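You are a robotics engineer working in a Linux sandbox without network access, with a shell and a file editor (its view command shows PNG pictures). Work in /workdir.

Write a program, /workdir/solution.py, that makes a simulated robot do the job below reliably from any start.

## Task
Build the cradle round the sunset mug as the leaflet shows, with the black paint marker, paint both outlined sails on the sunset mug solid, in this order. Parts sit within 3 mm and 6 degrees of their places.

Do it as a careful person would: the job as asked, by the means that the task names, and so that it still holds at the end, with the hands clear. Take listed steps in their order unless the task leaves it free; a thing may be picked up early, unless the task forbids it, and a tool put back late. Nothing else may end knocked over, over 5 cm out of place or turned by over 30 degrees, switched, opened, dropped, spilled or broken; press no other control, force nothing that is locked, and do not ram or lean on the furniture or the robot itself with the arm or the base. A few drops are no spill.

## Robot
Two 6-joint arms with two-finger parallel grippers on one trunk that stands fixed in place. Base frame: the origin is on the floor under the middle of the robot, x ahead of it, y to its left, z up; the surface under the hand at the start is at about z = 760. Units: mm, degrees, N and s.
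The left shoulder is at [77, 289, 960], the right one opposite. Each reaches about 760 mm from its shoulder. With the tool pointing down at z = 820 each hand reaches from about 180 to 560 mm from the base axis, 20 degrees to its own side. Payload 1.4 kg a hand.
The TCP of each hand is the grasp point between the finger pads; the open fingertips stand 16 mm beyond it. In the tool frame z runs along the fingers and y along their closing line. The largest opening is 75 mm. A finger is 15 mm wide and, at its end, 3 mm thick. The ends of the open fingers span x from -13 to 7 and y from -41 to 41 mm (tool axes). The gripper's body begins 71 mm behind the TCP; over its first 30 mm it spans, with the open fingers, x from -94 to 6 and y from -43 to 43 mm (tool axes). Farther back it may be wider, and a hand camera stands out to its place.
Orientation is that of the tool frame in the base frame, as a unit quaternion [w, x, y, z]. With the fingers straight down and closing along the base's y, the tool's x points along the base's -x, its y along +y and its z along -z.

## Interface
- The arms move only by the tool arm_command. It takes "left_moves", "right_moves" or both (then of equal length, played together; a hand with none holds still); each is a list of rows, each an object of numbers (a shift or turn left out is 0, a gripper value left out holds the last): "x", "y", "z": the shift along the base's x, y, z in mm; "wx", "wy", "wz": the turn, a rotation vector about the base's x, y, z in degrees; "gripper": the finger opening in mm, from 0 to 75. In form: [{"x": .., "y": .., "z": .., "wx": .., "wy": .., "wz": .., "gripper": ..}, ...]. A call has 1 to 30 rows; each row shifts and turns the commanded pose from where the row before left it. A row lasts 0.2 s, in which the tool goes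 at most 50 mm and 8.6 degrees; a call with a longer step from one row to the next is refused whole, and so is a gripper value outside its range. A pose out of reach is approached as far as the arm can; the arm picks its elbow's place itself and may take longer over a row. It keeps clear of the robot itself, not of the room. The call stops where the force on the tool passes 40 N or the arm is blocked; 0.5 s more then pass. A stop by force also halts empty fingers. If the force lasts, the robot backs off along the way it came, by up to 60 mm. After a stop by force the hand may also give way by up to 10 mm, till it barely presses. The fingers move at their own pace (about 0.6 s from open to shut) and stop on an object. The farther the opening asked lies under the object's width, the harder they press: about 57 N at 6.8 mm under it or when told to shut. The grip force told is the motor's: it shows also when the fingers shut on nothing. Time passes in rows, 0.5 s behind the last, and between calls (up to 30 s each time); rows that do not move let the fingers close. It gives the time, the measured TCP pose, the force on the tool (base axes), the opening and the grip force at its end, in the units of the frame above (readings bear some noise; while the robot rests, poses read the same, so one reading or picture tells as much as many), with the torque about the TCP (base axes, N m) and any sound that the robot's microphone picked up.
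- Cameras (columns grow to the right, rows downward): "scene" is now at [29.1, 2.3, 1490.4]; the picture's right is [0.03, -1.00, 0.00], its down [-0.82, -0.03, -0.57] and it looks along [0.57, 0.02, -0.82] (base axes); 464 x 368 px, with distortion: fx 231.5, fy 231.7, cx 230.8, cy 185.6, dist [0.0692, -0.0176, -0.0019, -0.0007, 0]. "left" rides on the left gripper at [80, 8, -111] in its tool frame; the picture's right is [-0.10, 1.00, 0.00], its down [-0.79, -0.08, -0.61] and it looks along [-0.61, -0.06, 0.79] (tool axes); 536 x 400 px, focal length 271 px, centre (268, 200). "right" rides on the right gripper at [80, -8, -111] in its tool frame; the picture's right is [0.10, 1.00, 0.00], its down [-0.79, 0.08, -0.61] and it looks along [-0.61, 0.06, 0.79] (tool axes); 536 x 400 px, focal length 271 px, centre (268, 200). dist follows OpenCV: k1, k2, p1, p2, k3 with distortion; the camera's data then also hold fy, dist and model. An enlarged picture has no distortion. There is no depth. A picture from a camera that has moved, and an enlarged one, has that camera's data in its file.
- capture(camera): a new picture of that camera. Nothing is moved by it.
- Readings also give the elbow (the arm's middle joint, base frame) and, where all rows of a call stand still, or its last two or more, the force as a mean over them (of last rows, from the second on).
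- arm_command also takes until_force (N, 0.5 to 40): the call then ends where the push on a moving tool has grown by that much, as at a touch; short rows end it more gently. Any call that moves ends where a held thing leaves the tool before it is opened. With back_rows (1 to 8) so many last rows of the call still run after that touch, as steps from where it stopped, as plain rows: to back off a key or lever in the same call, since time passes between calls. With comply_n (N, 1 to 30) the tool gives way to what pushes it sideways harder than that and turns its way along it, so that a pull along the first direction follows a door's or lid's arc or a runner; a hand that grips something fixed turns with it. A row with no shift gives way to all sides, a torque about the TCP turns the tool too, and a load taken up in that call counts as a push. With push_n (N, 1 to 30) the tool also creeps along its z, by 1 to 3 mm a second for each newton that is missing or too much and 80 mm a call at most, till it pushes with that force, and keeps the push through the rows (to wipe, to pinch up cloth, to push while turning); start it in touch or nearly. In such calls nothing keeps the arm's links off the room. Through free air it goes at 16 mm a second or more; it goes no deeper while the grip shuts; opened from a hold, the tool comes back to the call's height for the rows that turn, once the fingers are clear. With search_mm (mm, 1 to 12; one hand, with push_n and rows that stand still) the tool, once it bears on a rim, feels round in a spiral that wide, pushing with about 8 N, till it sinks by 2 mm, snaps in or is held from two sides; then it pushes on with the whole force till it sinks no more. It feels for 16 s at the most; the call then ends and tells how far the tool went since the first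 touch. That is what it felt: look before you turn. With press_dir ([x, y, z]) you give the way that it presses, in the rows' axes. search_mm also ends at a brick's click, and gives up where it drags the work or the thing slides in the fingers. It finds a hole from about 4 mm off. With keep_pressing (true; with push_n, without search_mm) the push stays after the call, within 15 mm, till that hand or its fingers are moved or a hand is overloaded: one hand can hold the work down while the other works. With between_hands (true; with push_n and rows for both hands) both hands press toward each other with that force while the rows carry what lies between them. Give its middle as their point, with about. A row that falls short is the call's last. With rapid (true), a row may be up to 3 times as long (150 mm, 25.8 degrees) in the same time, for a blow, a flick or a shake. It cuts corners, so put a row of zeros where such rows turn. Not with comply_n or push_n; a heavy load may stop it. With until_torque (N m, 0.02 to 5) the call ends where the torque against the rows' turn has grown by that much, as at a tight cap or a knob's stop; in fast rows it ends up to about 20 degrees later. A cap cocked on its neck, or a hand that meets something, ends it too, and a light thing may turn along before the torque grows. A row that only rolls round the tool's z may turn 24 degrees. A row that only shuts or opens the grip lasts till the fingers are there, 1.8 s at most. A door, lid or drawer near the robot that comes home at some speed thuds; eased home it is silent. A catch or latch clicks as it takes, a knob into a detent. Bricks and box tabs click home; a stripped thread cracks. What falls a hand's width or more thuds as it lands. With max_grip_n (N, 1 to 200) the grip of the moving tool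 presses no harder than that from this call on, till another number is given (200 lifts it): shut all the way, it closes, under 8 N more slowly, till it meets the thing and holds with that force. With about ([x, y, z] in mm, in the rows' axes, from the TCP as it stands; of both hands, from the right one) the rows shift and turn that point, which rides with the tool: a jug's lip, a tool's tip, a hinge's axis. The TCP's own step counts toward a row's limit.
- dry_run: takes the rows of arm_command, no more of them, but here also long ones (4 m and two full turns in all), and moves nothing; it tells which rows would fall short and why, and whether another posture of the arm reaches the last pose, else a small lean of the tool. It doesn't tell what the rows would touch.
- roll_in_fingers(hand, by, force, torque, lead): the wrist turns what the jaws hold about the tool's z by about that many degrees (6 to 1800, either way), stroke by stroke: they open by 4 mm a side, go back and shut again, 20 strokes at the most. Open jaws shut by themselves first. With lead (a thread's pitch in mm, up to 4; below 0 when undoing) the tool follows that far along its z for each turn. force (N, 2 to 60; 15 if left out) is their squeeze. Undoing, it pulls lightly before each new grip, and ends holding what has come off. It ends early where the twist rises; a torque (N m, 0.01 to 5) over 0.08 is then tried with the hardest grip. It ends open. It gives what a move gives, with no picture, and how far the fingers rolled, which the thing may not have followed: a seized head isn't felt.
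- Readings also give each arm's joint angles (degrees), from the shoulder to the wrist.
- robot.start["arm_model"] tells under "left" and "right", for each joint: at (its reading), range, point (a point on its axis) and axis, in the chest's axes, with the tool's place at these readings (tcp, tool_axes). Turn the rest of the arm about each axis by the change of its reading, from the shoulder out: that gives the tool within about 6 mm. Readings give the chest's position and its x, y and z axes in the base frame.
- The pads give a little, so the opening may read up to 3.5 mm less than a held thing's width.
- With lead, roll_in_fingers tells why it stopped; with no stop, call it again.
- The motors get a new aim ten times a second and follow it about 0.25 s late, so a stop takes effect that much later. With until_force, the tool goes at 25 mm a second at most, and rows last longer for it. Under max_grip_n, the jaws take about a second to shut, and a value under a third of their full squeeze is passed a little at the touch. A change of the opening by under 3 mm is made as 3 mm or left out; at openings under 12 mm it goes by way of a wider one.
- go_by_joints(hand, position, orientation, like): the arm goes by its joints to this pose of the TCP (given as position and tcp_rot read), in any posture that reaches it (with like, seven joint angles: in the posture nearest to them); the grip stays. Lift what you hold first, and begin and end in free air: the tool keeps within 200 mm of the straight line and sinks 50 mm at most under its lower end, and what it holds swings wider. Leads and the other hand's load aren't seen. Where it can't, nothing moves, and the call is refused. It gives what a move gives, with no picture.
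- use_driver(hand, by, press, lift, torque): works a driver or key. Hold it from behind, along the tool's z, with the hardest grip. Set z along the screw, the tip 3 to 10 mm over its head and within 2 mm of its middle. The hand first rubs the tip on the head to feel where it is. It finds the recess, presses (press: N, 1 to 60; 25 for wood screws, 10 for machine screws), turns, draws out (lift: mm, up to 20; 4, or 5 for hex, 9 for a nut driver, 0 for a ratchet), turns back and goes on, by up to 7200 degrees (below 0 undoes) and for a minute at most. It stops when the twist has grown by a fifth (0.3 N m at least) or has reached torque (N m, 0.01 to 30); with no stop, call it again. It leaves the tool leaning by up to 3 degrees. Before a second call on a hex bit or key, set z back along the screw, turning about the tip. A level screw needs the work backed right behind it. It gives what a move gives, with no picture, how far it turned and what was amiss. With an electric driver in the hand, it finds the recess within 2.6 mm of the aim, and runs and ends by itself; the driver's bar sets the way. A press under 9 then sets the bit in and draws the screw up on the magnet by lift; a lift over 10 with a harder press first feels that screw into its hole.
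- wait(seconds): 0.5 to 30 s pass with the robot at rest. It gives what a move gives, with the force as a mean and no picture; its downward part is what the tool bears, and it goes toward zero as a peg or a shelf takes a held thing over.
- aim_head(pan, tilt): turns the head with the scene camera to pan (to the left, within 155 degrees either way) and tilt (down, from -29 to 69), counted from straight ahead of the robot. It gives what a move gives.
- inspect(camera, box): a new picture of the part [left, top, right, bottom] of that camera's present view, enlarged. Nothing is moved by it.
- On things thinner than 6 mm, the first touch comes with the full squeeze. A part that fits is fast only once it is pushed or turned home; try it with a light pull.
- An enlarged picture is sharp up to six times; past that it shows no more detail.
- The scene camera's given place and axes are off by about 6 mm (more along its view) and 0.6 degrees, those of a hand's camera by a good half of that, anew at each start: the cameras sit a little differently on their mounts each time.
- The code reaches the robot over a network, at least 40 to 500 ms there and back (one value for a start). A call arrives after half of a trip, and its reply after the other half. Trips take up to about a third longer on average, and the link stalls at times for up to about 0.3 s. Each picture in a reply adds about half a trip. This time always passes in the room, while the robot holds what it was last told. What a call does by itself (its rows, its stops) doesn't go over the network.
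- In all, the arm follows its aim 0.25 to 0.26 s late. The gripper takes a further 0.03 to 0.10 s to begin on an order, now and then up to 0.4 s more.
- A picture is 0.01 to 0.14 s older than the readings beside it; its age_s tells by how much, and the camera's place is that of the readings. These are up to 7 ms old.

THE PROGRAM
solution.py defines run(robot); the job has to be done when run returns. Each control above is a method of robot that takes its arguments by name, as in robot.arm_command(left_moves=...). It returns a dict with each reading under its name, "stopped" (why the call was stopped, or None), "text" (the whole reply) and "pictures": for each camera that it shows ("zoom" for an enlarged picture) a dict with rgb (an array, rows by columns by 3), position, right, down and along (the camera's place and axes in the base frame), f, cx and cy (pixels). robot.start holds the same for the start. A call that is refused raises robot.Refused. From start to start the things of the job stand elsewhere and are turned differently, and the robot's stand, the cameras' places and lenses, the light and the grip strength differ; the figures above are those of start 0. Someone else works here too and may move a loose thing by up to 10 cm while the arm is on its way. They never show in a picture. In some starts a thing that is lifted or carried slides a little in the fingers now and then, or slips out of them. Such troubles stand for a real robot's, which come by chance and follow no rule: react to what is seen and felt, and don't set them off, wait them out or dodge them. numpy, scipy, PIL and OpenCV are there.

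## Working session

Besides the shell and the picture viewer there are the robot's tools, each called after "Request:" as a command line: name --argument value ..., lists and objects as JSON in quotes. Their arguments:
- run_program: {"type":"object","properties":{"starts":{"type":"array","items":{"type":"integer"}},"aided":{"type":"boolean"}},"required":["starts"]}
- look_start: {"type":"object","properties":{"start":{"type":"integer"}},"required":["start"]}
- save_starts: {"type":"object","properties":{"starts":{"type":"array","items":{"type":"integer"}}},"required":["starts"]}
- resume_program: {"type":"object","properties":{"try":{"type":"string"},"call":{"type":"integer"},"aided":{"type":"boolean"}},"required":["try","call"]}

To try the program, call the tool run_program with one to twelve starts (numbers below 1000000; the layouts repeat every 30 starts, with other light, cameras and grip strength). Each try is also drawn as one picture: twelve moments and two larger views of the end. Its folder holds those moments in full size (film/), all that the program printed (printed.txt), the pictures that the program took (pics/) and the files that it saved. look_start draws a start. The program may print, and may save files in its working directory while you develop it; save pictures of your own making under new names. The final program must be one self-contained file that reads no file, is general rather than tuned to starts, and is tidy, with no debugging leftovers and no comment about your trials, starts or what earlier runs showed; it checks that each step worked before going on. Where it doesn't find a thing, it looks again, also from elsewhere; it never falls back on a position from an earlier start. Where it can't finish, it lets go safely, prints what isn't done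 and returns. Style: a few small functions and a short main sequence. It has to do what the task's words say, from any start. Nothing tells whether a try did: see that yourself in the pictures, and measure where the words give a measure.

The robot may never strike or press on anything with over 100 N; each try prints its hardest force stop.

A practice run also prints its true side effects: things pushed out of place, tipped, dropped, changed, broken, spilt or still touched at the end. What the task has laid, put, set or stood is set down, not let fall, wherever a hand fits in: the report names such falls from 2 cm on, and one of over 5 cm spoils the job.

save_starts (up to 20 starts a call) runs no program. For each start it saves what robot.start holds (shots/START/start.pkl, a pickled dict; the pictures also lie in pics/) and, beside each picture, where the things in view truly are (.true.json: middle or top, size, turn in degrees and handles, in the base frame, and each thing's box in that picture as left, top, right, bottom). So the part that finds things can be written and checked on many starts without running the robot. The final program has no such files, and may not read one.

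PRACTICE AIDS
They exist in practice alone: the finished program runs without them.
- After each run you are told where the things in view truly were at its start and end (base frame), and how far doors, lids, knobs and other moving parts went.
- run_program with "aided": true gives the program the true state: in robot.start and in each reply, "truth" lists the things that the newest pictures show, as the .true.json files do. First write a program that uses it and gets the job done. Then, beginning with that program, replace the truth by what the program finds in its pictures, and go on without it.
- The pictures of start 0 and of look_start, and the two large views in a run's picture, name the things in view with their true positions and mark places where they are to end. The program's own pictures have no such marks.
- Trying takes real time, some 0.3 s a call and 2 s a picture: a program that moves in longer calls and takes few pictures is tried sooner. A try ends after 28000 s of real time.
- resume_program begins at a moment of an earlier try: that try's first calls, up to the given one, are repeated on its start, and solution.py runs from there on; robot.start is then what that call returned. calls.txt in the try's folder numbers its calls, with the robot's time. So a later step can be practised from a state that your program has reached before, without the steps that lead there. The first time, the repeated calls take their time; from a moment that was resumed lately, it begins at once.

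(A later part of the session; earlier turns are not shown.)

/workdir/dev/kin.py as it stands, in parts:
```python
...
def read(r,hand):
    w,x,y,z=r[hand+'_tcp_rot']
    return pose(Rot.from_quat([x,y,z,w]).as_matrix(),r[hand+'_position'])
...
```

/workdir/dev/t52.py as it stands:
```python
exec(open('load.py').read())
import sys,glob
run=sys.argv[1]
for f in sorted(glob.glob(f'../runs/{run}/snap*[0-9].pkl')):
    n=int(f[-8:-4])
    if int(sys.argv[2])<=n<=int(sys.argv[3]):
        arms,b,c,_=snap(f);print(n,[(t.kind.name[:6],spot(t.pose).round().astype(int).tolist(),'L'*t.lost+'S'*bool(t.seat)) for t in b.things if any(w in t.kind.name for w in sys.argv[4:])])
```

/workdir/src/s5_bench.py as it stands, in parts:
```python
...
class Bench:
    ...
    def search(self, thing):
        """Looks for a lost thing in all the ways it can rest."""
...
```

```bash
cd /workdir; cat src/s8_paint.py; cat dev/hook.py; cat dev/load.py dev/t53.py dev/keep.py
```

```text
# ---------------------------------------------------------------- painting

# The mug's print, along its axis and round it toward the handle: the sails' outlines and the horizon.
SAILS = [[(-20.6, -2.8), (-21.3, -9.8), (-17.5, -10), (-15, -9.2), (-12, -8.3), (-9.5, -7.2), (-3, -3.8), (3.7, 1.2), (3.4, 1.8),
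          (-4.5, -1.1), (-11.6, -2.6), (-17, -2.8)],
         [(-20.2, -.5), (-12.5, -.1), (-3, .8), (.5, .9), (.5, 1.7), (-5, 1.7), (-9, 1.9), (-13, 2.7), (-17, 4), (-20.8, 5.6)]]
HORIZON = [(-6.4, -15), (-6.4, 11)]
CHART, CHART_SIZE, DOTS = np.array([-26, -15]), (260, 350), 10  # the print's unrolled part: corner, pixels, pixels a mm
MIDDLE = (180, 130)
NIB, NIB_RADIUS, LINE_WIDTH, PITCH = (0, 0, 64.2), .8, 1.4, .8
SWEEP, DIP, SWING = np.eye(6)[[0, 3, 4]]  # the joints that paint
PRESS = .9  # degrees by which the wrist is asked to dip beyond the glaze
BRACE = np.array([0, .22, .25, 0, 0, 0])  # what shoulder and elbow give under that push


def on_mug(pixels, lift=0.):
    u, w = np.moveaxis(np.asarray(pixels) / DOTS + CHART, -1, 0)
    return np.stack([(41 + lift) * np.sin(w / 41), (41 + lift) * np.cos(w / 41), u], -1)


def on_chart(places):
    return np.int32((places - CHART) * DOTS + .5)


def best_shift(pattern, image, reach=25):
    """By how many pixels a pattern must be moved to match an image of its size."""
    scores = cv2.matchTemplate(np.float32(image), np.float32(pattern[reach:-reach, reach:-reach]), cv2.TM_CCORR)
    return np.array(cv2.minMaxLoc(cv2.GaussianBlur(scores, (0, 0), 4))[3]) - reach


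class Pen:
    """Moves the held marker's nib by three joints alone, so that the others' friction keeps them still.

    The first joint sweeps it along the mug. The soft wrist rests it on the glaze and swings it from row to row."""

    def __init__(self, arm, bench, mug):
        self.arm, self.mug, self.cradle = arm, mug, bench.but(bench.the(MUG))
        self.down, self.depth = False, 0
        arm.offset = arm.calibrated_offset
        travel(arm, bench, self.stance(MIDDLE, 25))
        gauge(arm, bench)

    def stance(self, pixel, height):
        """The tool's pose with the nib over a place, seen from the side, ahead of the wrist and a little beside it."""
        arm, point = self.arm, apply(self.mug.pose, on_mug(pixel, height))
        nib = apply(arm.held.pose, NIB)
        aside = turn("y", 12 - np.degrees(np.arctan2(nib[0] + 44, nib[2] + 166.3))) @ shift(-nib)
        return pointing(point, arm.bearing(point), 40, 81) @ aside

    def poise(self, pixel):
        """Brings the nib high over a place, and eases the joints so that none is about to slip."""
        arm = self.arm
        self.look()
        joints = arm.joints(self.stance(pixel, NIB_RADIUS)) - 4.5 * DIP
        arm.follow(Leg(joints - 1.5, 6), Leg(joints, 3))
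        #D LOG('  poise', arm.joints(arm.pose) - joints, 'fr', arm.friction, 'drift', arm.drift)
        arm.learn(joints)
        arm.lean *= 0
        self.command, self.pivot, self.path = solve_joints(arm.aim, arm.shoulder), arm.shoulder + arm.offset, []
        self.move(np.full(6, -.35))
        self.free_lag = self.wrist_lag()

    def look(self):
        """Finds the mug and the marker in a new picture, and from them where the nib is or would land."""
        arm, mug = self.arm, self.mug
        before = arm.pose @ arm.held.pose
        view = arm.look(np.vstack([mug.corners, apply(before, ring(8, 20 * Z, 4))]), 4)
        held, marker = best_fit(MARKER, before, view, (.3, .1, .3, .2, .4, .2), arm.hiders(), arm.pose, 2)
        if held < .78:
            held, marker = best_fit(MARKER, before, view, (3, .3, 3, .5, 6, .5), arm.hiders(), arm.pose)
        hiders = self.cradle + arm.hiders() + [Thing(MARKER, marker)]
        share, seen = best_fit(MUG, mug.pose, view, (1, 1, 1, .05, .05, .05), hiders, tries=3)
        if min(held, share) < .4:
            raise Setback("the marker or the mug is not seen where it should be")
        arm.held.pose = inv(arm.pose) @ marker
        arm.offset = arm.offset + spot(mug.pose) - spot(seen)
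        self.locate(apply(arm.pose @ arm.held.pose, NIB))
        #D _Dev.view = view; _Dev.rec.append(dict(call=_Dev.calls, cam=view.pose, seen=seen, command=solve_joints(arm.aim, arm.shoulder), marker=marker, held=arm.held.pose, down=self.down, q=solve_joints(arm.reading, arm.shoulder), nib=apply(inv(mug.pose), self.nib), depth=self.depth, drop=self.drop, shares=(held, share)))

    def locate(self, nib):
        """A picture tells the nib's depth poorly; while it is down, the glaze tells it."""
        arm = self.arm
        ray = unit(nib - spot(arm.pose @ arm.camera))
        if self.down:
            if abs(self.way_to_glaze(nib, ray)) > 4:
                raise Setback("the nib is off the glaze")
            self.depth = self.way_to_glaze(nib, ray)
        self.moves = arm.jacobian(arm.joints(arm.pose), nib)[:3]
        self.drop = self.way_to_glaze(nib + self.depth * ray, self.moves @ DIP)
        self.nib = nib + self.depth * ray + self.drop * self.moves @ DIP
        if self.down:
            x, y, z = apply(inv(self.mug.pose), self.nib)
            self.path.append((z, 41 * np.arctan2(x, y)))

    def way_to_glaze(self, point, direction):
        """How many times direction takes the nib from point to the glaze, or nearest to it."""
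        p, d = apply(inv(self.mug.pose), point)[:2], (direction @ self.mug.pose[:3, :3])[:2]
        return (-p @ d - np.sqrt(max(0, (p @ d) ** 2 - d @ d * (p @ p - (41 + NIB_RADIUS) ** 2)))) / (d @ d)

    def polar(self, points):
        """How far round the shoulder, and how far from it."""
        x, y, _ = (points - self.pivot).T
        return np.stack([WORK_REACH * np.arctan2(y, x), np.hypot(x, y)], -1)

    def places(self, pixels):
        return self.polar(apply(self.mug.pose, on_mug(pixels, NIB_RADIUS)))

    @property
    def at(self):
        return self.polar(self.nib)

    def wrist_lag(self):
        return (self.command - solve_joints(self.arm.reading, self.arm.shoulder))[3]

    def move(self, change, look=True):
        """Changes the joints' commands gently, keeping the nib's push on the glaze as it was."""
        arm, rows = self.arm, []
        if self.down:
            change = change + (self.free_lag + PRESS - self.wrist_lag()) * DIP
        count = int(abs(change).max() / .35) + 1
        for _ in range(count):
            self.command += change / count
            rows += arm.rows_to(arm.chain(self.command)[0])
        arm.send(rows + [{"x": 0}])
        if look:
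            self.look()

    def play(self, way):
        """The part of its play that the first joint's command can safely cross to turn this way."""
        turned, self.arm.lean[0] = way - self.arm.lean[0], way
        return turned * (self.arm.friction[0] + BACKLASH[0]) / 2

    def sweep(self, area, way):
        """Sweeps the nib this way to the end of its row in an area, in ever smaller steps since it goes in jerks."""
        for _ in range(20):
            off = abs(area[:, 1] - self.at[1])
            left = (way * (area[off < off.min() + .15, 0] - self.at[0])).max()
            if left < .9 or off.min() > .7 and norm(area - self.at, axis=1).min() < off.min() + .5:
                break
            self.move((self.play(way) + way * np.degrees(np.clip(left - 2, .6, len(self.path) + 2) / WORK_REACH)) * SWEEP)

    def swing(self, outward):
        """Takes the nib about so much farther from the shoulder, and some times as far to the left."""
        moved = self.nib + self.moves @ SWING
        gain = self.polar(moved + self.way_to_glaze(moved, self.moves @ DIP) * self.moves @ DIP)[1] - self.at[1]
        if gain < .3:
            raise Setback("the wrist cannot swing the nib that far")
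        self.move(np.clip(outward / gain, -1.2, 1.2) * SWING)

    def land(self, goal):
        self.move((self.drop - 1.4) * DIP)
        for _ in range(8):
            if abs(goal[1] - self.at[1]) > .5:
                self.swing(.8 * (goal[1] - self.at[1]))
        self.sweep(goal + np.outer(np.arange(-3, 4), (0, 1)), np.sign(goal[0] - self.at[0]))
        if norm(goal - self.at) > 2:
            raise Setback("the nib would land in the wrong place")
        self.down = True
        self.move(self.drop * DIP + BRACE)
        #D LOG('  landed', self.at - goal, 'depth', self.depth, 'lag', self.wrist_lag() - self.free_lag)

    def lift(self):
        if self.down:
            self.down = False
            self.move(self.play(0) * SWEEP, look=False)
        self.move(-4.5 * DIP - BRACE, look=False)

    def hatch(self, patch, spine):
        """Paints rows from where the nib is across the greater part of a patch, on the way keeping to the spine."""
        area, way = np.vstack([patch, spine]), 1 if np.median(patch[:, 1]) > self.at[1] else -1
        for _ in range(30):
            if norm(area - self.at, axis=1).min() > 5:
                raise Setback("the nib has left the sail")
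            self.sweep(area, way)
            self.sweep(area, -way)
            left = (way * (patch[:, 1] - self.at[1])).max()
            if left < .55:
                break
            self.swing(way * min(PITCH, left - .15))


class Sails:
    """Where the sails are on the chart, where the nib has been, and how far beside that its paint lands (slip)."""

    def __init__(self):
        self.mug, self.masks, self.solid = None, None, False
        self.traced, self.slip = np.zeros(CHART_SIZE, np.uint8), np.array([-4, -5])

    def colour(self, pen):
        """How colourful the chart looks with the nib out of the way."""
        pen.poise(MIDDLE)
        points = apply(pen.mug.pose, on_mug(np.dstack(np.indices(CHART_SIZE)[::-1])))
        view = pen.arm.look(np.vstack(points), 1)
        #D _Dev.zoom = view
        colour = np.ptp(sample(cv2.GaussianBlur(view.image, (0, 0), .7), view.project(points)), axis=2)
        return colour / np.median(colour)

    def find(self, pen):
        self.unpainted = self.colour(pen)
        lines = cv2.polylines(0 * self.traced, [on_chart(line) for line in SAILS + [HORIZON]], True, 1, 5)
        by = best_shift(lines, np.arctan(5 * (cv2.GaussianBlur(self.unpainted, (0, 0), 12) - self.unpainted)))
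        self.masks = [cv2.erode(cv2.fillPoly(0 * self.traced, [on_chart(sail + by / DOTS)], 1), disc(3)) for sail in SAILS]
        #D LOG('outline', by); _chart(self, pen)

    def bare_patch(self, pen):
        """The largest patch of the sails without paint. Where the print is dark itself, the nib's path tells."""
        painted, telling = self.colour(pen) < .45 * self.unpainted, self.unpainted > .3
        if (painted & telling).sum() > 3 * DOTS ** 2:
            self.slip = best_shift(self.traced, telling * (painted - .5))
        painted = np.where(telling, painted, np.roll(self.traced, self.slip, (1, 0)) > 0)
        bare = cv2.morphologyEx(sum(self.masks) * ~painted, cv2.MORPH_OPEN, np.ones((3, 3)))
        _, labels = cv2.connectedComponents(cv2.morphologyEx(bare, cv2.MORPH_CLOSE, np.ones((1, 41))) * sum(self.masks))
        #D LOG('bare', [round(float((bare * m).sum() / m.sum()), 3) for m in self.masks], 'slip', self.slip); _chart(self, pen, bare)
        return bare * (labels == 1 + np.bincount(labels[bare > 0], minlength=2)[1:].argmax())

    def fill(self, pen, patch):
        """Lands the nib well inside the sail, near the patch's far end since it is best drawn inward, and hatches."""
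        sail = max(self.masks, key=lambda mask: (mask * patch).sum())
        inland = cv2.distanceTransform(sail, cv2.DIST_L2, 5)
        spine = sail * cv2.dilate(np.uint8(inland > .99 * inland.max(1, keepdims=True)), np.ones((1, 45)))
        area, spine, patch = (np.argwhere(mask)[:, ::-1] - self.slip for mask in (sail, spine, patch))
        far_end = patch[patch[:, 1] < patch[0, 1] + 2 * DOTS, 0].mean(), patch[0, 1]
        start = area[np.argmax(inland[sail > 0].clip(0, 15) - .05 * norm(area - far_end, axis=1))]
        pen.poise(start)
        with suppress(Setback):
            pen.land(pen.places(start))
            pen.hatch(pen.places(patch), pen.places(spine))
        pen.lift()
        if pen.path:
            cv2.polylines(self.traced, [on_chart(pen.path)], False, 1, round(LINE_WIDTH * DOTS))

    def paint(self, arms, bench):
        """Takes the marker and fills bare patches till none is left; tells whether the sails were solid."""
        if self.solid or not take_marker(arms, bench, True):
            return self.solid
        pen = Pen(arms[1], bench, bench.the(MUG))
        sight(pen.arm, bench, pen.mug)
        pen.mug = self.mug = Thing(MUG, moved_to((self.mug or pen.mug).pose, spot(pen.mug.pose)))
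        if not self.masks:
            self.find(pen)
        for count in range(14):
            patch = self.bare_patch(pen) if self.traced.any() else cv2.erode(self.masks[0], disc(25))
            self.solid = patch.sum() < (.6 + .12 * count) * DOTS ** 2
            if self.solid:
                break
            self.fill(pen, patch)
        pen.arm.go(shift(30 * Z) @ pen.arm.pose)




# ================================================================ DEV HOOKS
import pickle, io, base64, zlib, traceback, time as _time
np.set_printoptions(precision=1, suppress=True, linewidth=200)
_G = globals()
class _Abort(BaseException): pass
class _Dev: calls = 0; clock = 0; n = 0; setbacks = 0; arms = []; bench = None; truth = None; pic = None; depth = 0
def LOG(*a):
    with open('log.txt', 'a') as f:
        f.write(f"{_Dev.calls} {_Dev.clock:.0f}s " + ' '.join(' '.join((f'{x:.2f}' if isinstance(x, (float, np.floating)) else str(x)).split()).replace('[ ', '[') for x in a) + '\n')
class _Proxy:
    def __init__(s, r): s._r = r; s.start = r.start; s.Refused = r.Refused
    def __getattr__(s, name):
        def call(**k):
            _Dev.calls += 1
            r = getattr(s._r, name)(**k)
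            _Dev.clock = r.get('clock', _Dev.clock); _Dev.truth = r.get('truth') or _Dev.truth; _Dev.last = r
            if r.get('stopped'): LOG('STOPPED', r['stopped'])
            if name == 'arm_command':
                extra = [l for l in r['text'].split('\n') if not l.startswith(('left_', 'right_', 'clock', 'chest', 'head')) and l.strip()]
                if extra and not r.get('stopped') and any(w in str(extra) for w in ('short', 'reach', 'clear')): LOG('TEXT', extra)
            if 'sound' in r.get('text', '').lower() or r.get('sound'): LOG('SOUND', [l for l in r['text'].split('\n') if 'sound' in l.lower()])
            if _Dev.clock > DEV.get('until', 1e9): raise _Abort('time')
            return r
        return call
def _draw(view, things, others=(), cols=((0, 255, 0), (255, 0, 255), (0, 255, 255))):
    im = (view.image * 190).clip(0, 255).astype(np.uint8).copy()
    for k, t in enumerate(things):
        P = shown_outline(t.kind, t.pose, view.eye, 6 * norm(apply(t.pose, t.kind.corners.mean(0)) - view.eye) / view.f, others)[:, :3]
        for u in view.project(apply(t.pose, P)):
            if abs(u).max() < 5000: cv2.circle(im, tuple((u * 16).round().astype(int).tolist()), 14, cols[min(k, len(cols) - 1)], -1, cv2.LINE_AA, 4)
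    return im
def SAVE(im, tag):
    im = np.ascontiguousarray(im[..., ::-1]); cv2.putText(im, f'{_Dev.calls} {tag}', (5, 22), 0, .7, (0, 255, 255), 2)
    cv2.imwrite(f'v{_Dev.calls:04d}_{tag}.jpg', im, [1, 85])
def _named():
    d = {k: v for k, v in _G.items() if isinstance(v, (Shape, type)) and not k.startswith('_') and (isinstance(v, Shape) or v.__module__ == Shape.__module__)}
    d.update({f'step{k}': s for k, s in enumerate(LEAFLET)}); d['robot'] = _Dev.robot
    return d
def _dumps(x):
    ids = {id(v): k for k, v in _named().items()}
    class P(pickle.Pickler):
        def persistent_id(s, o): return ids.get(id(o))
    f = io.BytesIO(); P(f).dump(x); return f.getvalue()
def _loads(b):
    class U(pickle.Unpickler):
        def persistent_load(s, k): return _named()[k]
    return U(io.BytesIO(b)).load()
def SNAP(tag='', extra=None):
    b = _Dev.bench; v, b.view = b.view, None
    lens = [a.lens for a in _Dev.arms]
    for a in _Dev.arms:
        a.lens = dict(a.lens); a.lens['rgb'] = (np.zeros_like(a.lens['rgb']) + table_colour(a.lens['rgb'], 240) - 1).astype(np.uint8)
    open(f'snap{_Dev.calls:04d}{tag}.pkl', 'wb').write(zlib.compress(_dumps((_Dev.arms, b, _Dev.calls, extra))))
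    b.view = v
    for a, l in zip(_Dev.arms, lens): a.lens = l
def _wrap(owner, name, before=None, after=None):
    f = _G[name] if owner is None else getattr(owner, name)
    def g(*a, **k):
        c = before(*a, **k) if before else None
        r = f(*a, **k)
        if after: after(r, c, *a, **k)
        return r
    _G.__setitem__(name, g) if owner is None else setattr(owner, name, g)
def _nm(t): return t.kind.name.split()[-1]
def _p(T): return gap(T, np.eye(4))
_fit0 = fit
def _fit(shape, T, view, slack, doubt, others=(), *a):
    r = _fit0(shape, T, view, slack, doubt, others, *a); _Dev.fits.append((r[1].mean(), r[0], T, view, others, len(r[1]))); del _Dev.fits[:-70]; return r
_Dev.fits = []; fit = _fit
_refit0 = refit
def refit(arm, bench, thing, *a, **k):
    _Dev.fits = []; T = None
    if DEV.get('snaps'): SNAP('r', (arm, thing, a, k))
    try:
        T = _refit0(arm, bench, thing, *a, **k); return T
    finally:
        if _Dev.fits:
            h, T, T0, view, others, n = max(_Dev.fits, key=lambda f: (f[1] is T, f[0]))
            LOG('   refit', _nm(thing), h, n, gap(T, T0)); SAVE(_draw(view, [Thing(thing.kind, T)], others), _nm(thing))
def _ex(r, c, arm, bench, thing):
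    LOG('  examined', _nm(thing), gap(thing.pose, c), 'off', arm.offset, 'zero', arm.zero)
    if bench.in_socket(thing): return
    v = _Dev.view; v.pose = arm.pose @ arm.camera; v.eye = spot(v.pose); SAVE(_draw(v, [thing]), 'ex' + _nm(thing))
_wrap(None, 'examine', lambda arm, bench, thing: thing.pose, _ex)
_wrap(None, 'grasp', None, lambda r, c, arm, bench, thing, tool, width: LOG('  grasped', arm.opening, gap(arm.pose, thing.pose @ tool)))
_wrap(None, 'seat', None, lambda r, c, arm, bench, thing, step, place: LOG('SEATED', _nm(thing)))
def _sv(r, c, bench):
    LOG('survey lost:', [_nm(t) for t in bench.things if t.lost], 'base', _p(bench.the(BASE).pose)[[0, 1, 5]]); SAVE(_draw(bench.view, bench.but() + bench.clutter, cols=[(0, 255, 0)] * len(bench.but()) + [(255, 0, 255)]), 'map')
_wrap(Bench, 'survey', lambda b: SNAP(), _sv)
def _sb(s, *a):
    LOG('SETBACK', *a); _Dev.setbacks += 1
    if _Dev.setbacks > DEV.get('setbacks', 99): raise _Abort('setbacks ' + str(a))
Setback.__init__ = _sb
_aim0 = aim_at_seat
def aim_at_seat(arm, bench, step):
    return _aim0(arm, bench, step) @ shift(0, 0, DEV.get('mugoff', 0) * (1 if int(arm.robot.start['left_position'][0]) % 2 else -1) * bool(arm.held and step.kind is MUG))
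_Dev.rec = []
def _chart(sails, pen, bare=None):
    v = _Dev.zoom; px = np.dstack(np.meshgrid(np.arange(0, 350, .5), np.arange(0, 260, .5)))
    U = (sample(v.image, v.project(apply(pen.mug.pose, on_mug(px)))) * 190).clip(0, 255).astype(np.uint8)
    if bare is None:
        cv2.imwrite('chart0.png', U[..., ::-1]); SAVE(_draw(_Dev.view, [Thing(MUG, _Dev.rec[-1]['seen']), Thing(MARKER, _Dev.rec[-1]['marker'])]), 'pen')
    big = lambda m: cv2.findContours(cv2.resize(np.uint8(m), None, fx=2, fy=2), cv2.RETR_LIST, 1)[0]
    for m in sails.masks: cv2.drawContours(U, big(cv2.dilate(m, disc(3))), -1, (255, 0, 255), 1)
    if bare is not None: cv2.drawContours(U, big(bare), -1, (0, 255, 0), 1)
    SAVE(U, 'chart'); pickle.dump(_Dev.rec, open('rec.pkl', 'wb'))
_run0 = run
def run(robot):
    robot = _Dev.robot = _Proxy(robot)
    if DEV.get('state'):
        arms, bench, _Dev.calls, _ = _loads(zlib.decompress(base64.b64decode(DEV['state'])))
        Arm.__init__ = lambda s, r, side: s.__dict__.update({'misses': [], **arms[side == 'right'].__dict__})
        b0 = Bench.__init__
        Bench.__init__ = lambda s, r: (b0(s, r), s.__dict__.update(bench.__dict__))[0]
    _wrap(Arm, '__init__', None, lambda r, c, s, *a: _Dev.arms.append(s)); _wrap(Bench, '__init__', None, lambda r, c, s, *a: setattr(_Dev, 'bench', s))
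    try: _G.get('experiment', _run0)(robot)
    except _Abort as e: print('ABORT', e)
    except Exception: LOG(traceback.format_exc()[-900:]); print(traceback.format_exc()[-700:])
    print('clock', _Dev.clock, 'calls', _Dev.calls)
import glob as _g
for _f in sorted(_g.glob('/workdir/src/s*.py'))+['/workdir/dev/viz.py']: exec(compile(open(_f).read(),_f,'exec'))
def loadpic(f):
    import json
    f=f.replace('.png','');p=json.load(open(f+'.json'));p['rgb']=cv2.imread(f+'.png')[...,::-1].copy();return p
exec(open('load.py').read())
import sys
ims=[];view_from_above=lambda *a,**k:None;fit0=best_fit;F=[]
def best_fit(kind,T,v,*a,**k):
    r=fit0(kind,T,v,*a,**k);F.append((r[0],r[1],T));return r
for name in sys.argv[1:]:
    arm,b,t,near=excase(name+'.pkl');arm.look=lambda *a:near;F.clear();o=b.but(t)+arm.hiders()
    examine(arm,b,t)
    print(name,[(round(f[0],2),f[2][2,:3].round(1).tolist()) for f in F],t.pose[2,:3])
    uv=near.project(spot(F[0][1])).astype(int);x0,y0=np.clip(uv-130,0,(276,140))
    ims+=[im[y0:y0+260,x0:x0+260] for im in [hitpic(t.kind,f[1],near,o) for f in sorted(F,key=lambda f:-f[0])[:4]]+[labels(near)]]
sheet(ims,5)
# copies the examine cases of pad and rest out of the run folders, with the hover picture that followed
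exec(open('load.py').read())
import glob,os,sys
for f in sorted(glob.glob('/workdir/runs/0[3-9]*/snap*e.pkl')):
    run=f.split('/')[-2];n=int(f[-9:-5]);out=f'cases/{run}_{n}.pkl'
    if not os.path.exists(out) or os.path.exists(out+'2'): continue
    arms,b,c,(arm,t)=snap(f)
    m=[int(l.split()[0]) for l in open(f'/workdir/runs/{run}/log.txt') if 'refit '+t.kind.name.split()[-1] in l and n<int(l.split()[0])<n+6]
    if not m: print('drop',out);os.rename(out,out+'x');continue
    p1,p2=picat(run,n),picat(run,m[0])
    arm.reading=picture_view(p2).pose@inv(picture_view(p1).pose)@arm.reading
    w=[float(l.split(' w ')[1].split()[0]) for l in open(f'/workdir/runs/{run}/log.txt') if l.startswith(f'{n} ') and 'PICK' in l][0]
    pickle.dump((p2,arm.reading,min(w+16,75)),open(out+'2','wb'))
```

```bash
cd /workdir/dev; cat viz.py; ./fin 043 2>&1 | tail -30; ls cases | wc -l; ls ../runs/043_start34 | head -30; ls ../runs/043_start34/pics | wc -l; df -h /workdir | tail -1
```

```text
import pickle,time
np.set_printoptions(precision=2,suppress=True,linewidth=200)
def draw(view,things,scale=1,others=(),col=(0,255,0)):
    im=cv2.resize((view.image*190).clip(0,255).astype(np.uint8),None,fx=scale,fy=scale,interpolation=cv2.INTER_CUBIC)
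    for t in things:
        P=shown_outline(t.kind,t.pose,view.eye,4/scale*norm(apply(t.pose,t.kind.corners.mean(0))-view.eye)/view.f,[o for o in others if o is not t])[:,:3]
        for u in (view.project(apply(t.pose,P))+.5)*scale-.5:
            if abs(u).max()<5000: cv2.circle(im,tuple((u*16).round().astype(int).tolist()),10,col if hasattr(t.kind,'name') else (255,0,255),-1,cv2.LINE_AA,4)
    return im
def sheet(ims,cols,name='/workdir/pics/m.png',scale=1):
    h=max(i.shape[0] for i in ims);w=max(i.shape[1] for i in ims)
    o=np.zeros((h*((len(ims)+cols-1)//cols),w*cols,3),np.uint8)
    for k,i in enumerate(ims): o[k//cols*h:k//cols*h+i.shape[0],k%cols*w:k%cols*w+i.shape[1]]=i
    cv2.imwrite(name,cv2.resize(o[...,::-1],None,fx=scale,fy=scale,interpolation=cv2.INTER_AREA))
PC=dict(dusky=(90,60,90),pink=(255,170,170),pale=(255,255,170),amber=(230,160,40),brown=(120,60,20),red=(255,0,0),sunset=(255,0,200),blue=(0,80,255),black=(60,60,60),white=(255,255,255))
def labels(v):
    L=np.dstack([v.paint(p) for p in PC]+[np.full(v.image.shape[:2],.4)]);return np.array(list(PC.values())+[(0,200,0)],np.uint8)[L.argmax(2)]
def snap(f):
    import io,zlib
    d=dict(globals());d.update({f'step{k}':s for k,s in enumerate(LEAFLET)});d['robot']=None
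    class U(pickle.Unpickler):
        def persistent_load(s,k): return d[k]
    return U(io.BytesIO(zlib.decompress(open(f,'rb').read()))).load()
def picat(run,n):
    import glob
    return loadpic(glob.glob(f'/workdir/runs/{run}/pics/{n+1:03d}_*.png')[0])
def picat(run,n):
    import glob
    d=f'/workdir/runs/{run}';C=[int(l.split()[0]) for l in open(d+'/calls.txt') if l.split()[-1] in('inspect','capture')]
    F=sorted(glob.glob(d+'/pics/*.png'),key=lambda f:int(f.split('/')[-1].split('_')[0]))
    return loadpic(F[C.index(n)-len(C)])
def case(run,n):
    "the refit whose picture is call n"
    arms,b,c,(arm,thing,a,k)=snap(f'/workdir/runs/{run}/snap{n-1:04d}r.pkl');pic=picat(run,n)
    arm.look=lambda *a:picture_view(pic,arm.pose@arm.camera,arm.lens)
    others=b.but(thing)+arm.hiders()+([Thing(arm.held.kind,arm.pose@arm.held.pose)] if arm.held and arm.held.kind is not thing.kind else [])
    if len(a)==3: a=((4, 1.5, 3, 7, 7, 7) if thing.kind is MUG else a[0],a[2])
    if len(a)==2 and np.ndim(a[1])==0: a=a[:1]
    return arm,b,thing,a,k,others
def hitpic(kind,T,v,others):
    im=(v.image*190).clip(0,255).astype(np.uint8);pixel=norm(spot(T)-v.eye)/v.f
    L=shown_outline(kind,T,v.eye,4*pixel,others);L=L[v.inside(v.project(apply(T,L[:,:3])))];uv=v.project(apply(T,L[:,:3]))
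    n=unit(v.project(apply(T,L[:,:3]+.1*L[:,3:6]))-uv)[:,::-1]*(1,-1);r=max(3,round(kind.slop/pixel));off,st=edges_across(v,uv,n,r,kind.edge_paints,L[:,6])
    h=(st*np.exp(-.5*(off/r*4)**2)).sum(1)>.1
    for u,k in zip(uv,h): cv2.circle(im,tuple((u*16).round().astype(int).tolist()),12,(0,255,0) if k else (255,0,255),-1,cv2.LINE_AA,4)
    cv2.putText(im,f'{h.mean():.2f}',(5,22),0,.7,(255,255,0),2);return im
def mapat(run,n):
    c=[int(l.split()[0]) for l in open(f'/workdir/runs/{run}/log.txt') if ' survey ' in l and int(l.split()[0])<=n][-1]
    return table_map([picture_view(picat(run,k)) for k in range(c-5,c+1)])
def specs(args):
    for a in args:
        if ':' in a:
            r,ns=a.split(':');r=r.split('/')
            for n in ns.split(','): yield f'{int(r[0]):03d}_start{r[1]}',int(n)
def excase(name):
    f,png,pose,ff,c,p=pickle.load(open(f'/workdir/dev/cases/{name}','rb'))
    arms,b,_,(arm,t)=snap(f);b.view=View(cv2.imdecode(png,1)/150,pose,ff,c)
    return arm,b,t,picture_view(p,arm.pose@arm.camera,arm.lens)
043_start34: 252 !! vee block does not sit right;756 !! left arm stopped in row 13 (left hand): the;868 !! cork pad does not sit right;879 !! cork pad is not where it was;889 !! cork pad is not where it was;899 !! cork pad is not where it was;918 !! fingers missed the cork pad;931 !! ware board is not seen where it should be;945 !! ware board is not seen where it should be;959 !! ware board is not seen where it should be;973 !! ware board is not seen where it should be;
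043_start53: 579 !! right arm stopped in row 11 (right hand): t;741 L [-0.5 0.8] d -0.13;814 B [0.784, 0.999];822 L [0.1 1.3] d 0.41;1115 B [0.011, 0.999];1139 L [1.5 1. ] d 0.83;1248 B [0.013, 0.261];1256 L [0.7 1.5] d 0.77;1293 B [0.011, 0.09];1305 L [-0.9 0.6] d 0.51;1424 B [0.014, 0.053];
043_start56: 263 !! vee block is not where it was;274 !! vee block is not where it was;285 !! vee block is not where it was;297 !! vee block is not where it was;309 !! vee block is not where it was;321 !! vee block is not where it was;332 !! vee block is not where it was;343 !! vee block is not where it was;354 !! vee block is not where it was;365 !! vee block is not where it was;377 !! vee block is not where it was;
043_start59: 582 !! hand rest is not seen where it should be;694 L [1.9 -0.7] d -0.68;777 B [0.805, 0.999];797 L [0.4 0. ] d -0.00;1032 B [0.055, 0.997];1056 L [1.5 -0.5] d 0.66;1173 B [0.041, 0.234];1199 L [-0.3 -2.6] d 0.35;1572 B [0.041, 0.012];1592 L [-0. -0.4] d -0.22;1697 B [0.025, 0.014];1705 L [-0. -0.3] d -0.04;1736 B [0.015, 0.012];
111
calls.txt
film
film.png
log.txt
pics
printed.txt
snap0003.pkl
snap0013e.pkl
snap0018e.pkl
snap0022e.pkl
snap0041.pkl
snap0051e.pkl
snap0065.pkl
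snap0074e.pkl
snap0086.pkl
snap0095e.pkl
snap0107.pkl
snap0116e.pkl
snap0128.pkl
snap0137e.pkl
snap0155.pkl
snap0165e.pkl
snap0190.pkl
snap0199e.pkl
snap0217.pkl
snap0227e.pkl
snap0253.pkl
snap0266.pkl
snap0275e.pkl
snap0298.pkl
918
/dev/vda        252G  5.1G   77G   7% /
```

View /workdir/pics/m.png

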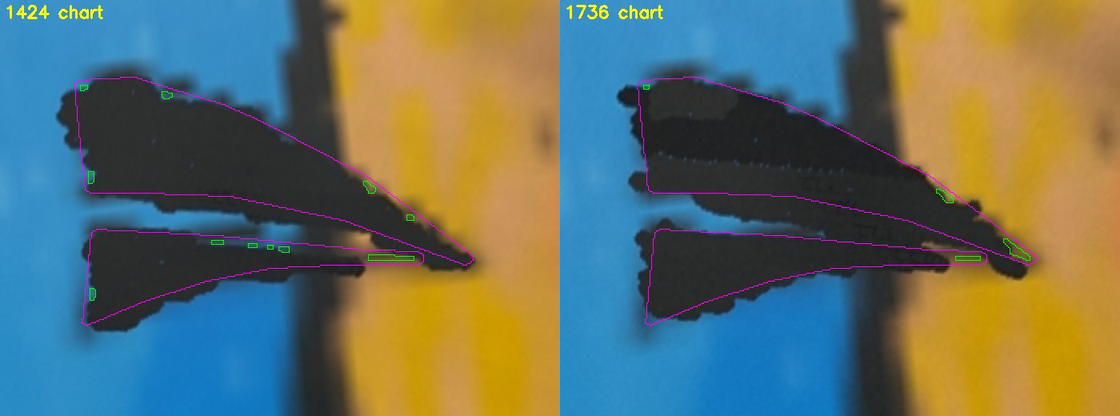

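```bash
cd /workdir/dev; time python t53.py 043_start34_{639,741,774,806}; ls cases | grep -v pkl2 | tr '\n' ' '
```

```text
043_start34_639 [(np.float64(0.74), [-0.0, 0.0, 1.0]), (np.float64(0.75), [0.0, 0.0, -1.0]), (np.float64(0.35), [0.0, 1.0, 0.2]), (np.float64(0.4), [0.0, 1.0, -0.2]), (np.float64(0.29), [0.0, 0.6, 0.8]), (np.float64(0.23), [0.0, 0.6, -0.8]), (np.float64(0.25), [0.0, 0.6, 0.8]), (np.float64(0.27), [0.0, 0.6, -0.8])] [ 0.01 -0.01 -1.  ]
043_start34_741 [(np.float64(0.85), [-1.0, 0.0, 0.2]), (np.float64(0.82), [-0.8, 0.0, 0.7]), (np.float64(0.51), [-0.3, 0.0, -0.9]), (np.float64(0.5), [0.0, 0.3, 0.9]), (np.float64(0.52), [0.0, 0.3, -0.9]), (np.float64(0.53), [0.0, 0.3, -0.9]), (np.float64(0.67), [0.0, 0.3, 0.9]), (np.float64(0.64), [-0.9, 0.0, -0.5])] [-0.92  0.02  0.4 ]
043_start34_774 [(np.float64(0.85), [-1.0, 0.0, 0.2]), (np.float64(0.44), [0.0, 0.9, -0.5]), (np.float64(0.56), [-0.0, 1.0, 0.2]), (np.float64(0.5), [0.0, 0.6, -0.8]), (np.float64(0.31), [0.0, 0.9, 0.5]), (np.float64(0.53), [-1.0, 0.0, 0.0]), (np.float64(0.34), [0.0, 1.0, -0.2]), (np.float64(0.78), [-0.8, 0.0, 0.7])] [-0.97  0.03  0.22]
043_start34_806 [(np.float64(0.64), [-0.3, 0.0, -0.9]), (np.float64(0.83), [-0.9, 0.0, 0.5]), (np.float64(0.86), [0.0, 0.0, 1.0]), (np.float64(0.68), [-0.9, 0.0, -0.5]), (np.float64(0.45), [-0.3, 0.0, -0.9]), (np.float64(0.5), [0.0, 0.3, -0.9]), (np.float64(0.73), [-1.0, 0.0, -0.2]), (np.float64(0.53), [0.0, 0.3, -0.9])] [0.02 0.05 1.  ]
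035_start19_360.pkl 035_start19_386.pkl 035_start19_421.pkl 035_start19_445.pkl 035_start1_441.pkl 035_start1_467.pkl 035_start1_501.pkl 035_start1_683.pkl 035_start3_496.pkl 035_start3_522.pkl 035_start3_559.pkl 035_start3_585.pkl 040_start31_488.pkl 040_start31_514.pkl 040_start31_546.pkl 040_start31_572.pkl 040_start31_602.pkl 040_start39_401.pkl 040_start39_422.pkl 040_start39_446.pkl 040_start39_509.pkl 040_start43_383.pkl 040_start43_408.pkl 040_start43_441.pkl 040_start43_469.pkl 040_start46_567.pkl 040_start46_595.pkl 040_start46_631.pkl 040_start46_661.pkl 040_start46_689.pkl 043_start34_555.pkl 043_start34_583.pkl 043_start34_610.pkl 043_start34_639.pkl 043_start34_671.pkl 043_start34_701.pkl 043_start34_741.pkl 043_start34_774.pkl 043_start34_806.pkl 043_start34_879.pklx 043_start34_889.pklx 043_start34_899.pklx 043_start53_393.pkl 043_start53_422.pkl 043_start53_456.pkl 043_start53_484.pkl 043_start53_514.pkl 043_start53_541.pkl 043_start53_573.pkl 043_start53_593.pkl 043_start53_630.pkl 043_start53_657.pkl 043_start59_471.pkl 043_start59_498.pkl 043_start59_534.pkl 043_start59_564.pkl 043_start59_601.pkl 
real	0m17.647s
user	0m17.667s
sys	0m0.172s
```

View /workdir/pics/m.png

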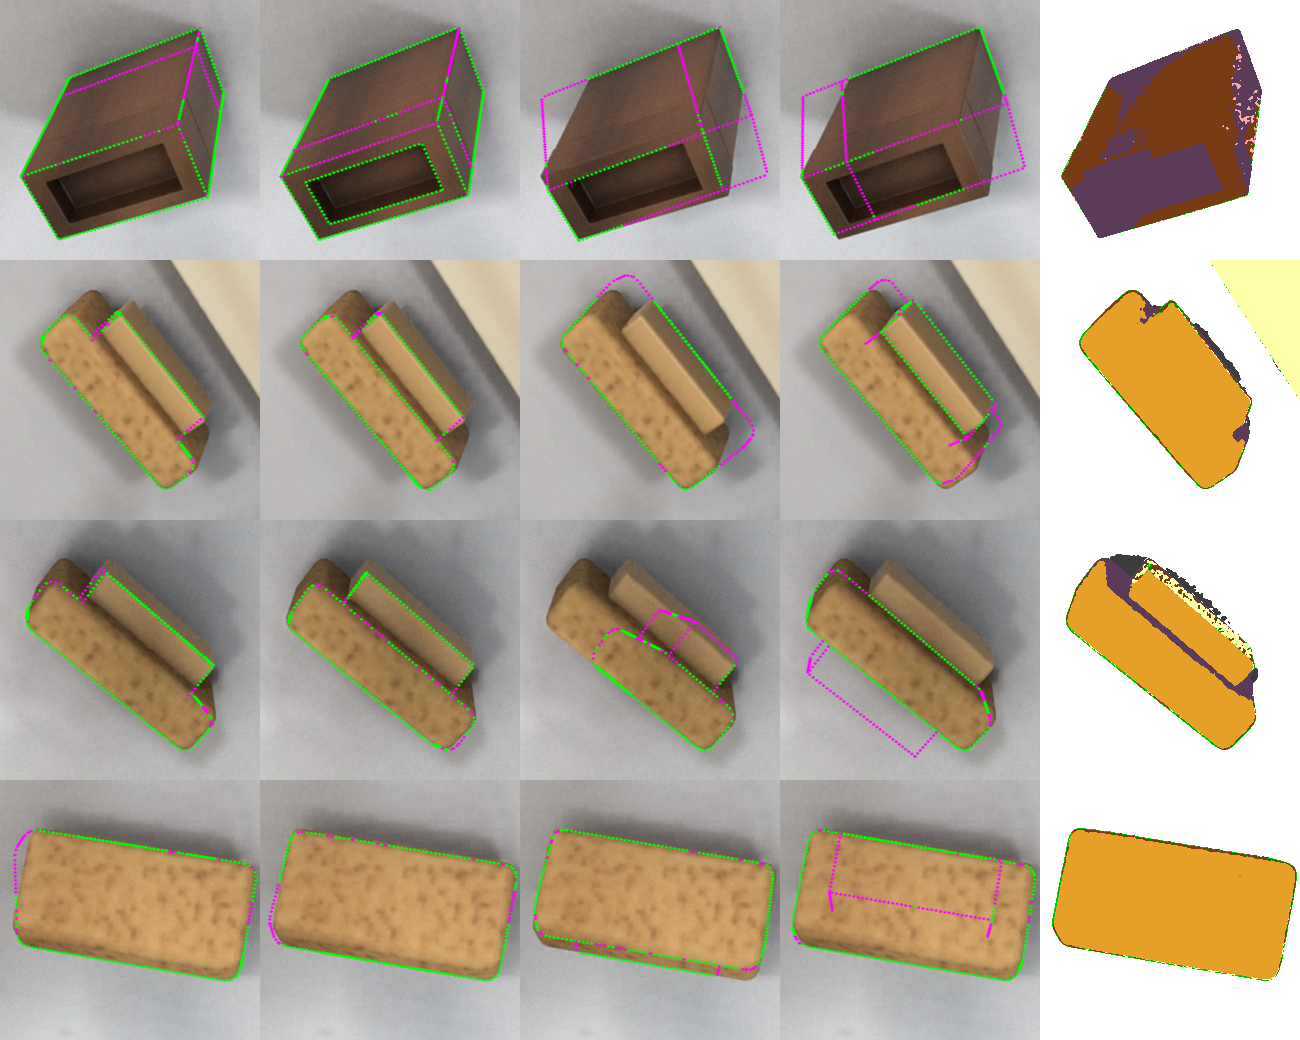

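```bash
cd /workdir/dev; cat > t54.py <<'E'
import glob,re,collections,numpy as np
D=collections.defaultdict(list)
for f in sorted(glob.glob('../runs/0[3-9]*/log.txt')):
    if int(f.split('/')[2][:3])<35: continue
    L=open(f).read().split('\n');w=None
    for i,l in enumerate(L):
        if 'PICK' in l: w=(l.split()[3],float(l.split(' w ')[1].split()[0]))
        if 'grasped' in l and w and i+1<len(L) and 'refit' in L[i+1]:
            g=np.array(re.search(r'\[(.*)\]',L[i+1]).group(1).split(),float)
            D[w].append((float(l.split()[3])-w[1],float(L[i+1].split()[4]),np.linalg.norm(g[:3]),np.linalg.norm(g[3:])));w=None
np.set_printoptions(precision=2,suppress=True,linewidth=200)
for k,v in sorted(D.items()):
    v=np.array(v);print(k,len(v))
    for n,c in zip(('dw','share','mm','deg'),v.T): s=np.sort(c);print('   ',n,s[:3],np.median(s).round(2),s[-3:])
E
python t54.py; ./l 043_start53 'SETBACK|STOPPED|SOUND' 260;  ./c 043_start53 565 600 '' 150; ./c 043_start59 560 605 '' 150
```

```text
('block', 16.0) 19
    dw [-1.2 -1.  -1. ] -0.9 [-0.8 -0.8 -0.8]
    share [0.84 0.89 0.93] 0.95 [0.95 0.95 1.  ]
    mm [0.42 0.45 0.66] 1.21 [1.55 1.6  1.82]
    deg [0.2  0.32 0.37] 0.58 [0.73 1.14 1.77]
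('block', 66.0) 26
    dw [-1. -1. -1.] -0.9 [-0.7 -0.7 -0.7]
    share [0.76 0.76 0.76] 0.79 [0.87 0.87 0.92]
    mm [0.49 0.62 0.77] 1.25 [1.93 1.94 2.48]
    deg [0.1  0.1  0.14] 0.24 [0.68 0.93 1.02]
('marker', 12.0) 28
    dw [-0.8 -0.8 -0.8] -0.5 [-0.2 -0.2 -0.1]
    share [0.85 0.89 0.9 ] 0.92 [0.96 0.97 0.97]
    mm [0.14 0.14 0.24] 0.82 [4.44 5.64 6.02]
    deg [0.22 0.3  0.42] 1.0 [2.07 4.24 5.03]
('mug', 9.0) 17
    dw [-0.9 -0.7 -0.6] 0.0 [0.7 0.7 0.7]
    share [0.73 0.77 0.77] 0.81 [0.88 0.91 0.91]
    mm [3.83 4.05 4.32] 7.02 [11.68 12.05 12.38]
    deg [2.15 2.39 2.44] 4.51 [ 9.57 11.68 11.76]
('pad', 22.0) 2
    dw [-0.8 -0.6] -0.7 [-0.8 -0.6]
    share [0.78 0.85] 0.82 [0.78 0.85]
    mm [4.28 4.67] 4.47 [4.28 4.67]
    deg [1.75 3.59] 2.67 [1.75 3.59]
('pad', 26.0) 10
    dw [-1.1 -1.  -1. ] -0.9 [-0.7 -0.5  1.5]
    share [0.65 0.98 0.99] 1.0 [1. 1. 1.]
    mm [0.81 1.17 1.22] 1.32 [1.81 2.4  3.4 ]
    deg [0.37 0.55 0.78] 1.42 [2.02 2.07 2.47]
('pad', 54.0) 12
    dw [-1.1 -0.9 -0.9] -0.9 [-0.6 -0.6 -0.4]
    share [0.78 0.83 0.85] 0.94 [0.99 0.99 1.  ]
    mm [0.2  0.24 0.57] 1.35 [1.68 4.16 8.12]
    deg [0.57 1.35 2.02] 3.44 [ 6.53 13.92 24.26]
('peg', 14.0) 44
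    dw [-1.6 -1.6 -1.6] -1.3 [-1.  -0.7 -0.7]
    share [0.86 0.86 0.89] 1.0 [1. 1. 1.]
    mm [0.24 0.35 0.36] 0.91 [2.45 2.76 3.7 ]
    deg [0.1  0.14 0.14] 0.6 [1.22 1.7  3.39]
('rest', 24.0) 6
    dw [-0.9 -0.6 -0.5] -0.5 [-0.5 -0.5 -0.5]
    share [0.69 0.83 0.85] 0.86 [0.88 0.92 0.95]
    mm [0.45 0.83 0.94] 1.09 [1.24 1.24 1.42]
    deg [0.57 0.72 0.81] 0.91 [1.   1.03 1.28]
('rest', 50.0) 26
    dw [-1.  -0.9 -0.8] -0.6 [-0.2 -0.2 -0.2]
    share [0.79 0.79 0.81] 0.91 [0.98 0.99 1.  ]
    mm [0.1  0.17 0.22] 0.66 [1.09 1.21 1.32]
    deg [0.1  0.14 0.17] 0.48 [3.64 3.67 3.95]
579 1271s STOPPED stopped in row 11 (right hand): the held thing left the tool; the commanded pose is now the measured one
579 1271s SETBACK the right arm stopped in row 11 (right hand): the held thing left the tool; the commanded pose is now the measured one
571 survey lost: [] base [401.1 -302.4 87.9]
573 examined rest [-0 -0 0 0.6 0.4 0.2] off [-11.5 -13.4 0.8] zero [0.7 0.2 -0.7 -1.1 -1.4 0.8]
573 PICK rest right 5.11 w 50 gc 1.1 True [290.5 0.2 793 ] tilt 0.68 at [0 0 34]
576 refit rest 0.99 567 [-1.4 -1.5 0.8 0.1 -0 -0.4]
577 miss [0.2 1.2 1.6] over 0.00 F [-0.2, 0.1, 1.7]
578 grasped 49.80 [0.1 1.1 1.1 0.3 0.1 -0.1]
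579 STOPPED  11 (right hand): the held thing left the tool; the commanded pose is now the measured one
579 !! right arm  11 (right hand): the held thing left the tool; the commanded pose is now the measured one
591 survey lost: [] base [401.1 -302.4 87.9]
593 examined rest [-0 0.1 0 0.6 0.3 0.3] off [-11.7 -13.2 0.5] zero [0.7 0.2 -0.7 -1.1 -1.4 0.8]
593 PICK rest right 5.12 w 50 gc 1.1 True [305.3 -1 793 ] tilt 0.67 at [0 0 34]
596 refit rest 0.99 562 [-1.5 -1.4 0.6 0.1 -0.1 -0.3]
597 miss [1 2.1 1.4] over 0.00 F [1.1, 0.6, 1.6]
598 miss [-0.7 0 0.3] over 0.00 F [0.9, -0.4, 2.1]
599 grasped 49.40 [-0.8 -0.1 -0.3 0.4 0 -0 ]
560 survey lost: [] base [401.2 -294.2 87.1]
564 examined pad [1.4 3.1 1.5 -1.9 -82 159.2] off [16.4 -15.7 -4.1] zero [-0.2 0 -0.4 1.1 0.7 3.9]
564 PICK pad right 7.81 w 54 gc 0.0 True [281.7 9.3 772.5] tilt 44.52 at [-1 0 10]
567 refit pad 0.85 251 [0.3 -0.1 0.7 -0.3 1.1 0.8]
568 miss [-1.4 -1.9 -1.2] over 0.00 F [-0.9, -3.0, 3.2]
569 miss [-0.8 -0.9 -0 ] over 0.00 F [-1.7, -3.9, 1.8]
570 grasped 53.10 [0.9 1.3 0.5 0.1 0.3 0 ]
572 refit pad 0.97 195 [-0.2 1.3 0.7 6.5 -0.4 -0.5]
576 refit base 0.89 73 [-3.8 2 1.2 -1.3 -0.6 -0.4]
577 refit rest 1.00 285 [0.3 -1.1 -0.3 0.3 0.1 -0.1]
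578 refit pad 0.98 189 [0.1 0 -0.1 0.1 -0.8 0.1]
581 refit base 0.82 119 [-3.2 0.6 -0 2 0.4 -0.6]
582 !! hand rest is not seen where it should be
582 refit rest 0.40 349 [-2.2 -0.3 -0 0.2 -1.3 0.2]
583 refit pad 0.98 190 [0.1 -0 -0.3 -0.1 0.4 -0.1]
585 refit pad 0.97 193 [-0.1 0 0.3 -0.8 -0.7 -0 ]
599 survey lost: [] base [401.2 -294.2 87 ]
601 examined pad [0.2 -0.3 2.2 -2.5 -11.7 0.1] off [18 -16.9 -4.9] zero [-0 0.1 -0.3 0.8 0.4 3.9]
601 PICK pad right 7.47 w 26 gc 1.1 True [285.6 -2.9 773.2] tilt 13.01 at [0 -2 17]
604 refit pad 0.99 194 [-0.8 -3.3 -1.3 0.5 7.8 -1.1]
605 miss [-0.9 -0.1 1.3] over 0.00 F [-2.2, -2.5, 2.0]
```

```bash
cd /workdir/dev; ./v 3 0.8 43/59:577rest,581base,582rest; python t52.py 043_start59 0 0 2>/dev/null | head -1
```

```text
(no output)
```

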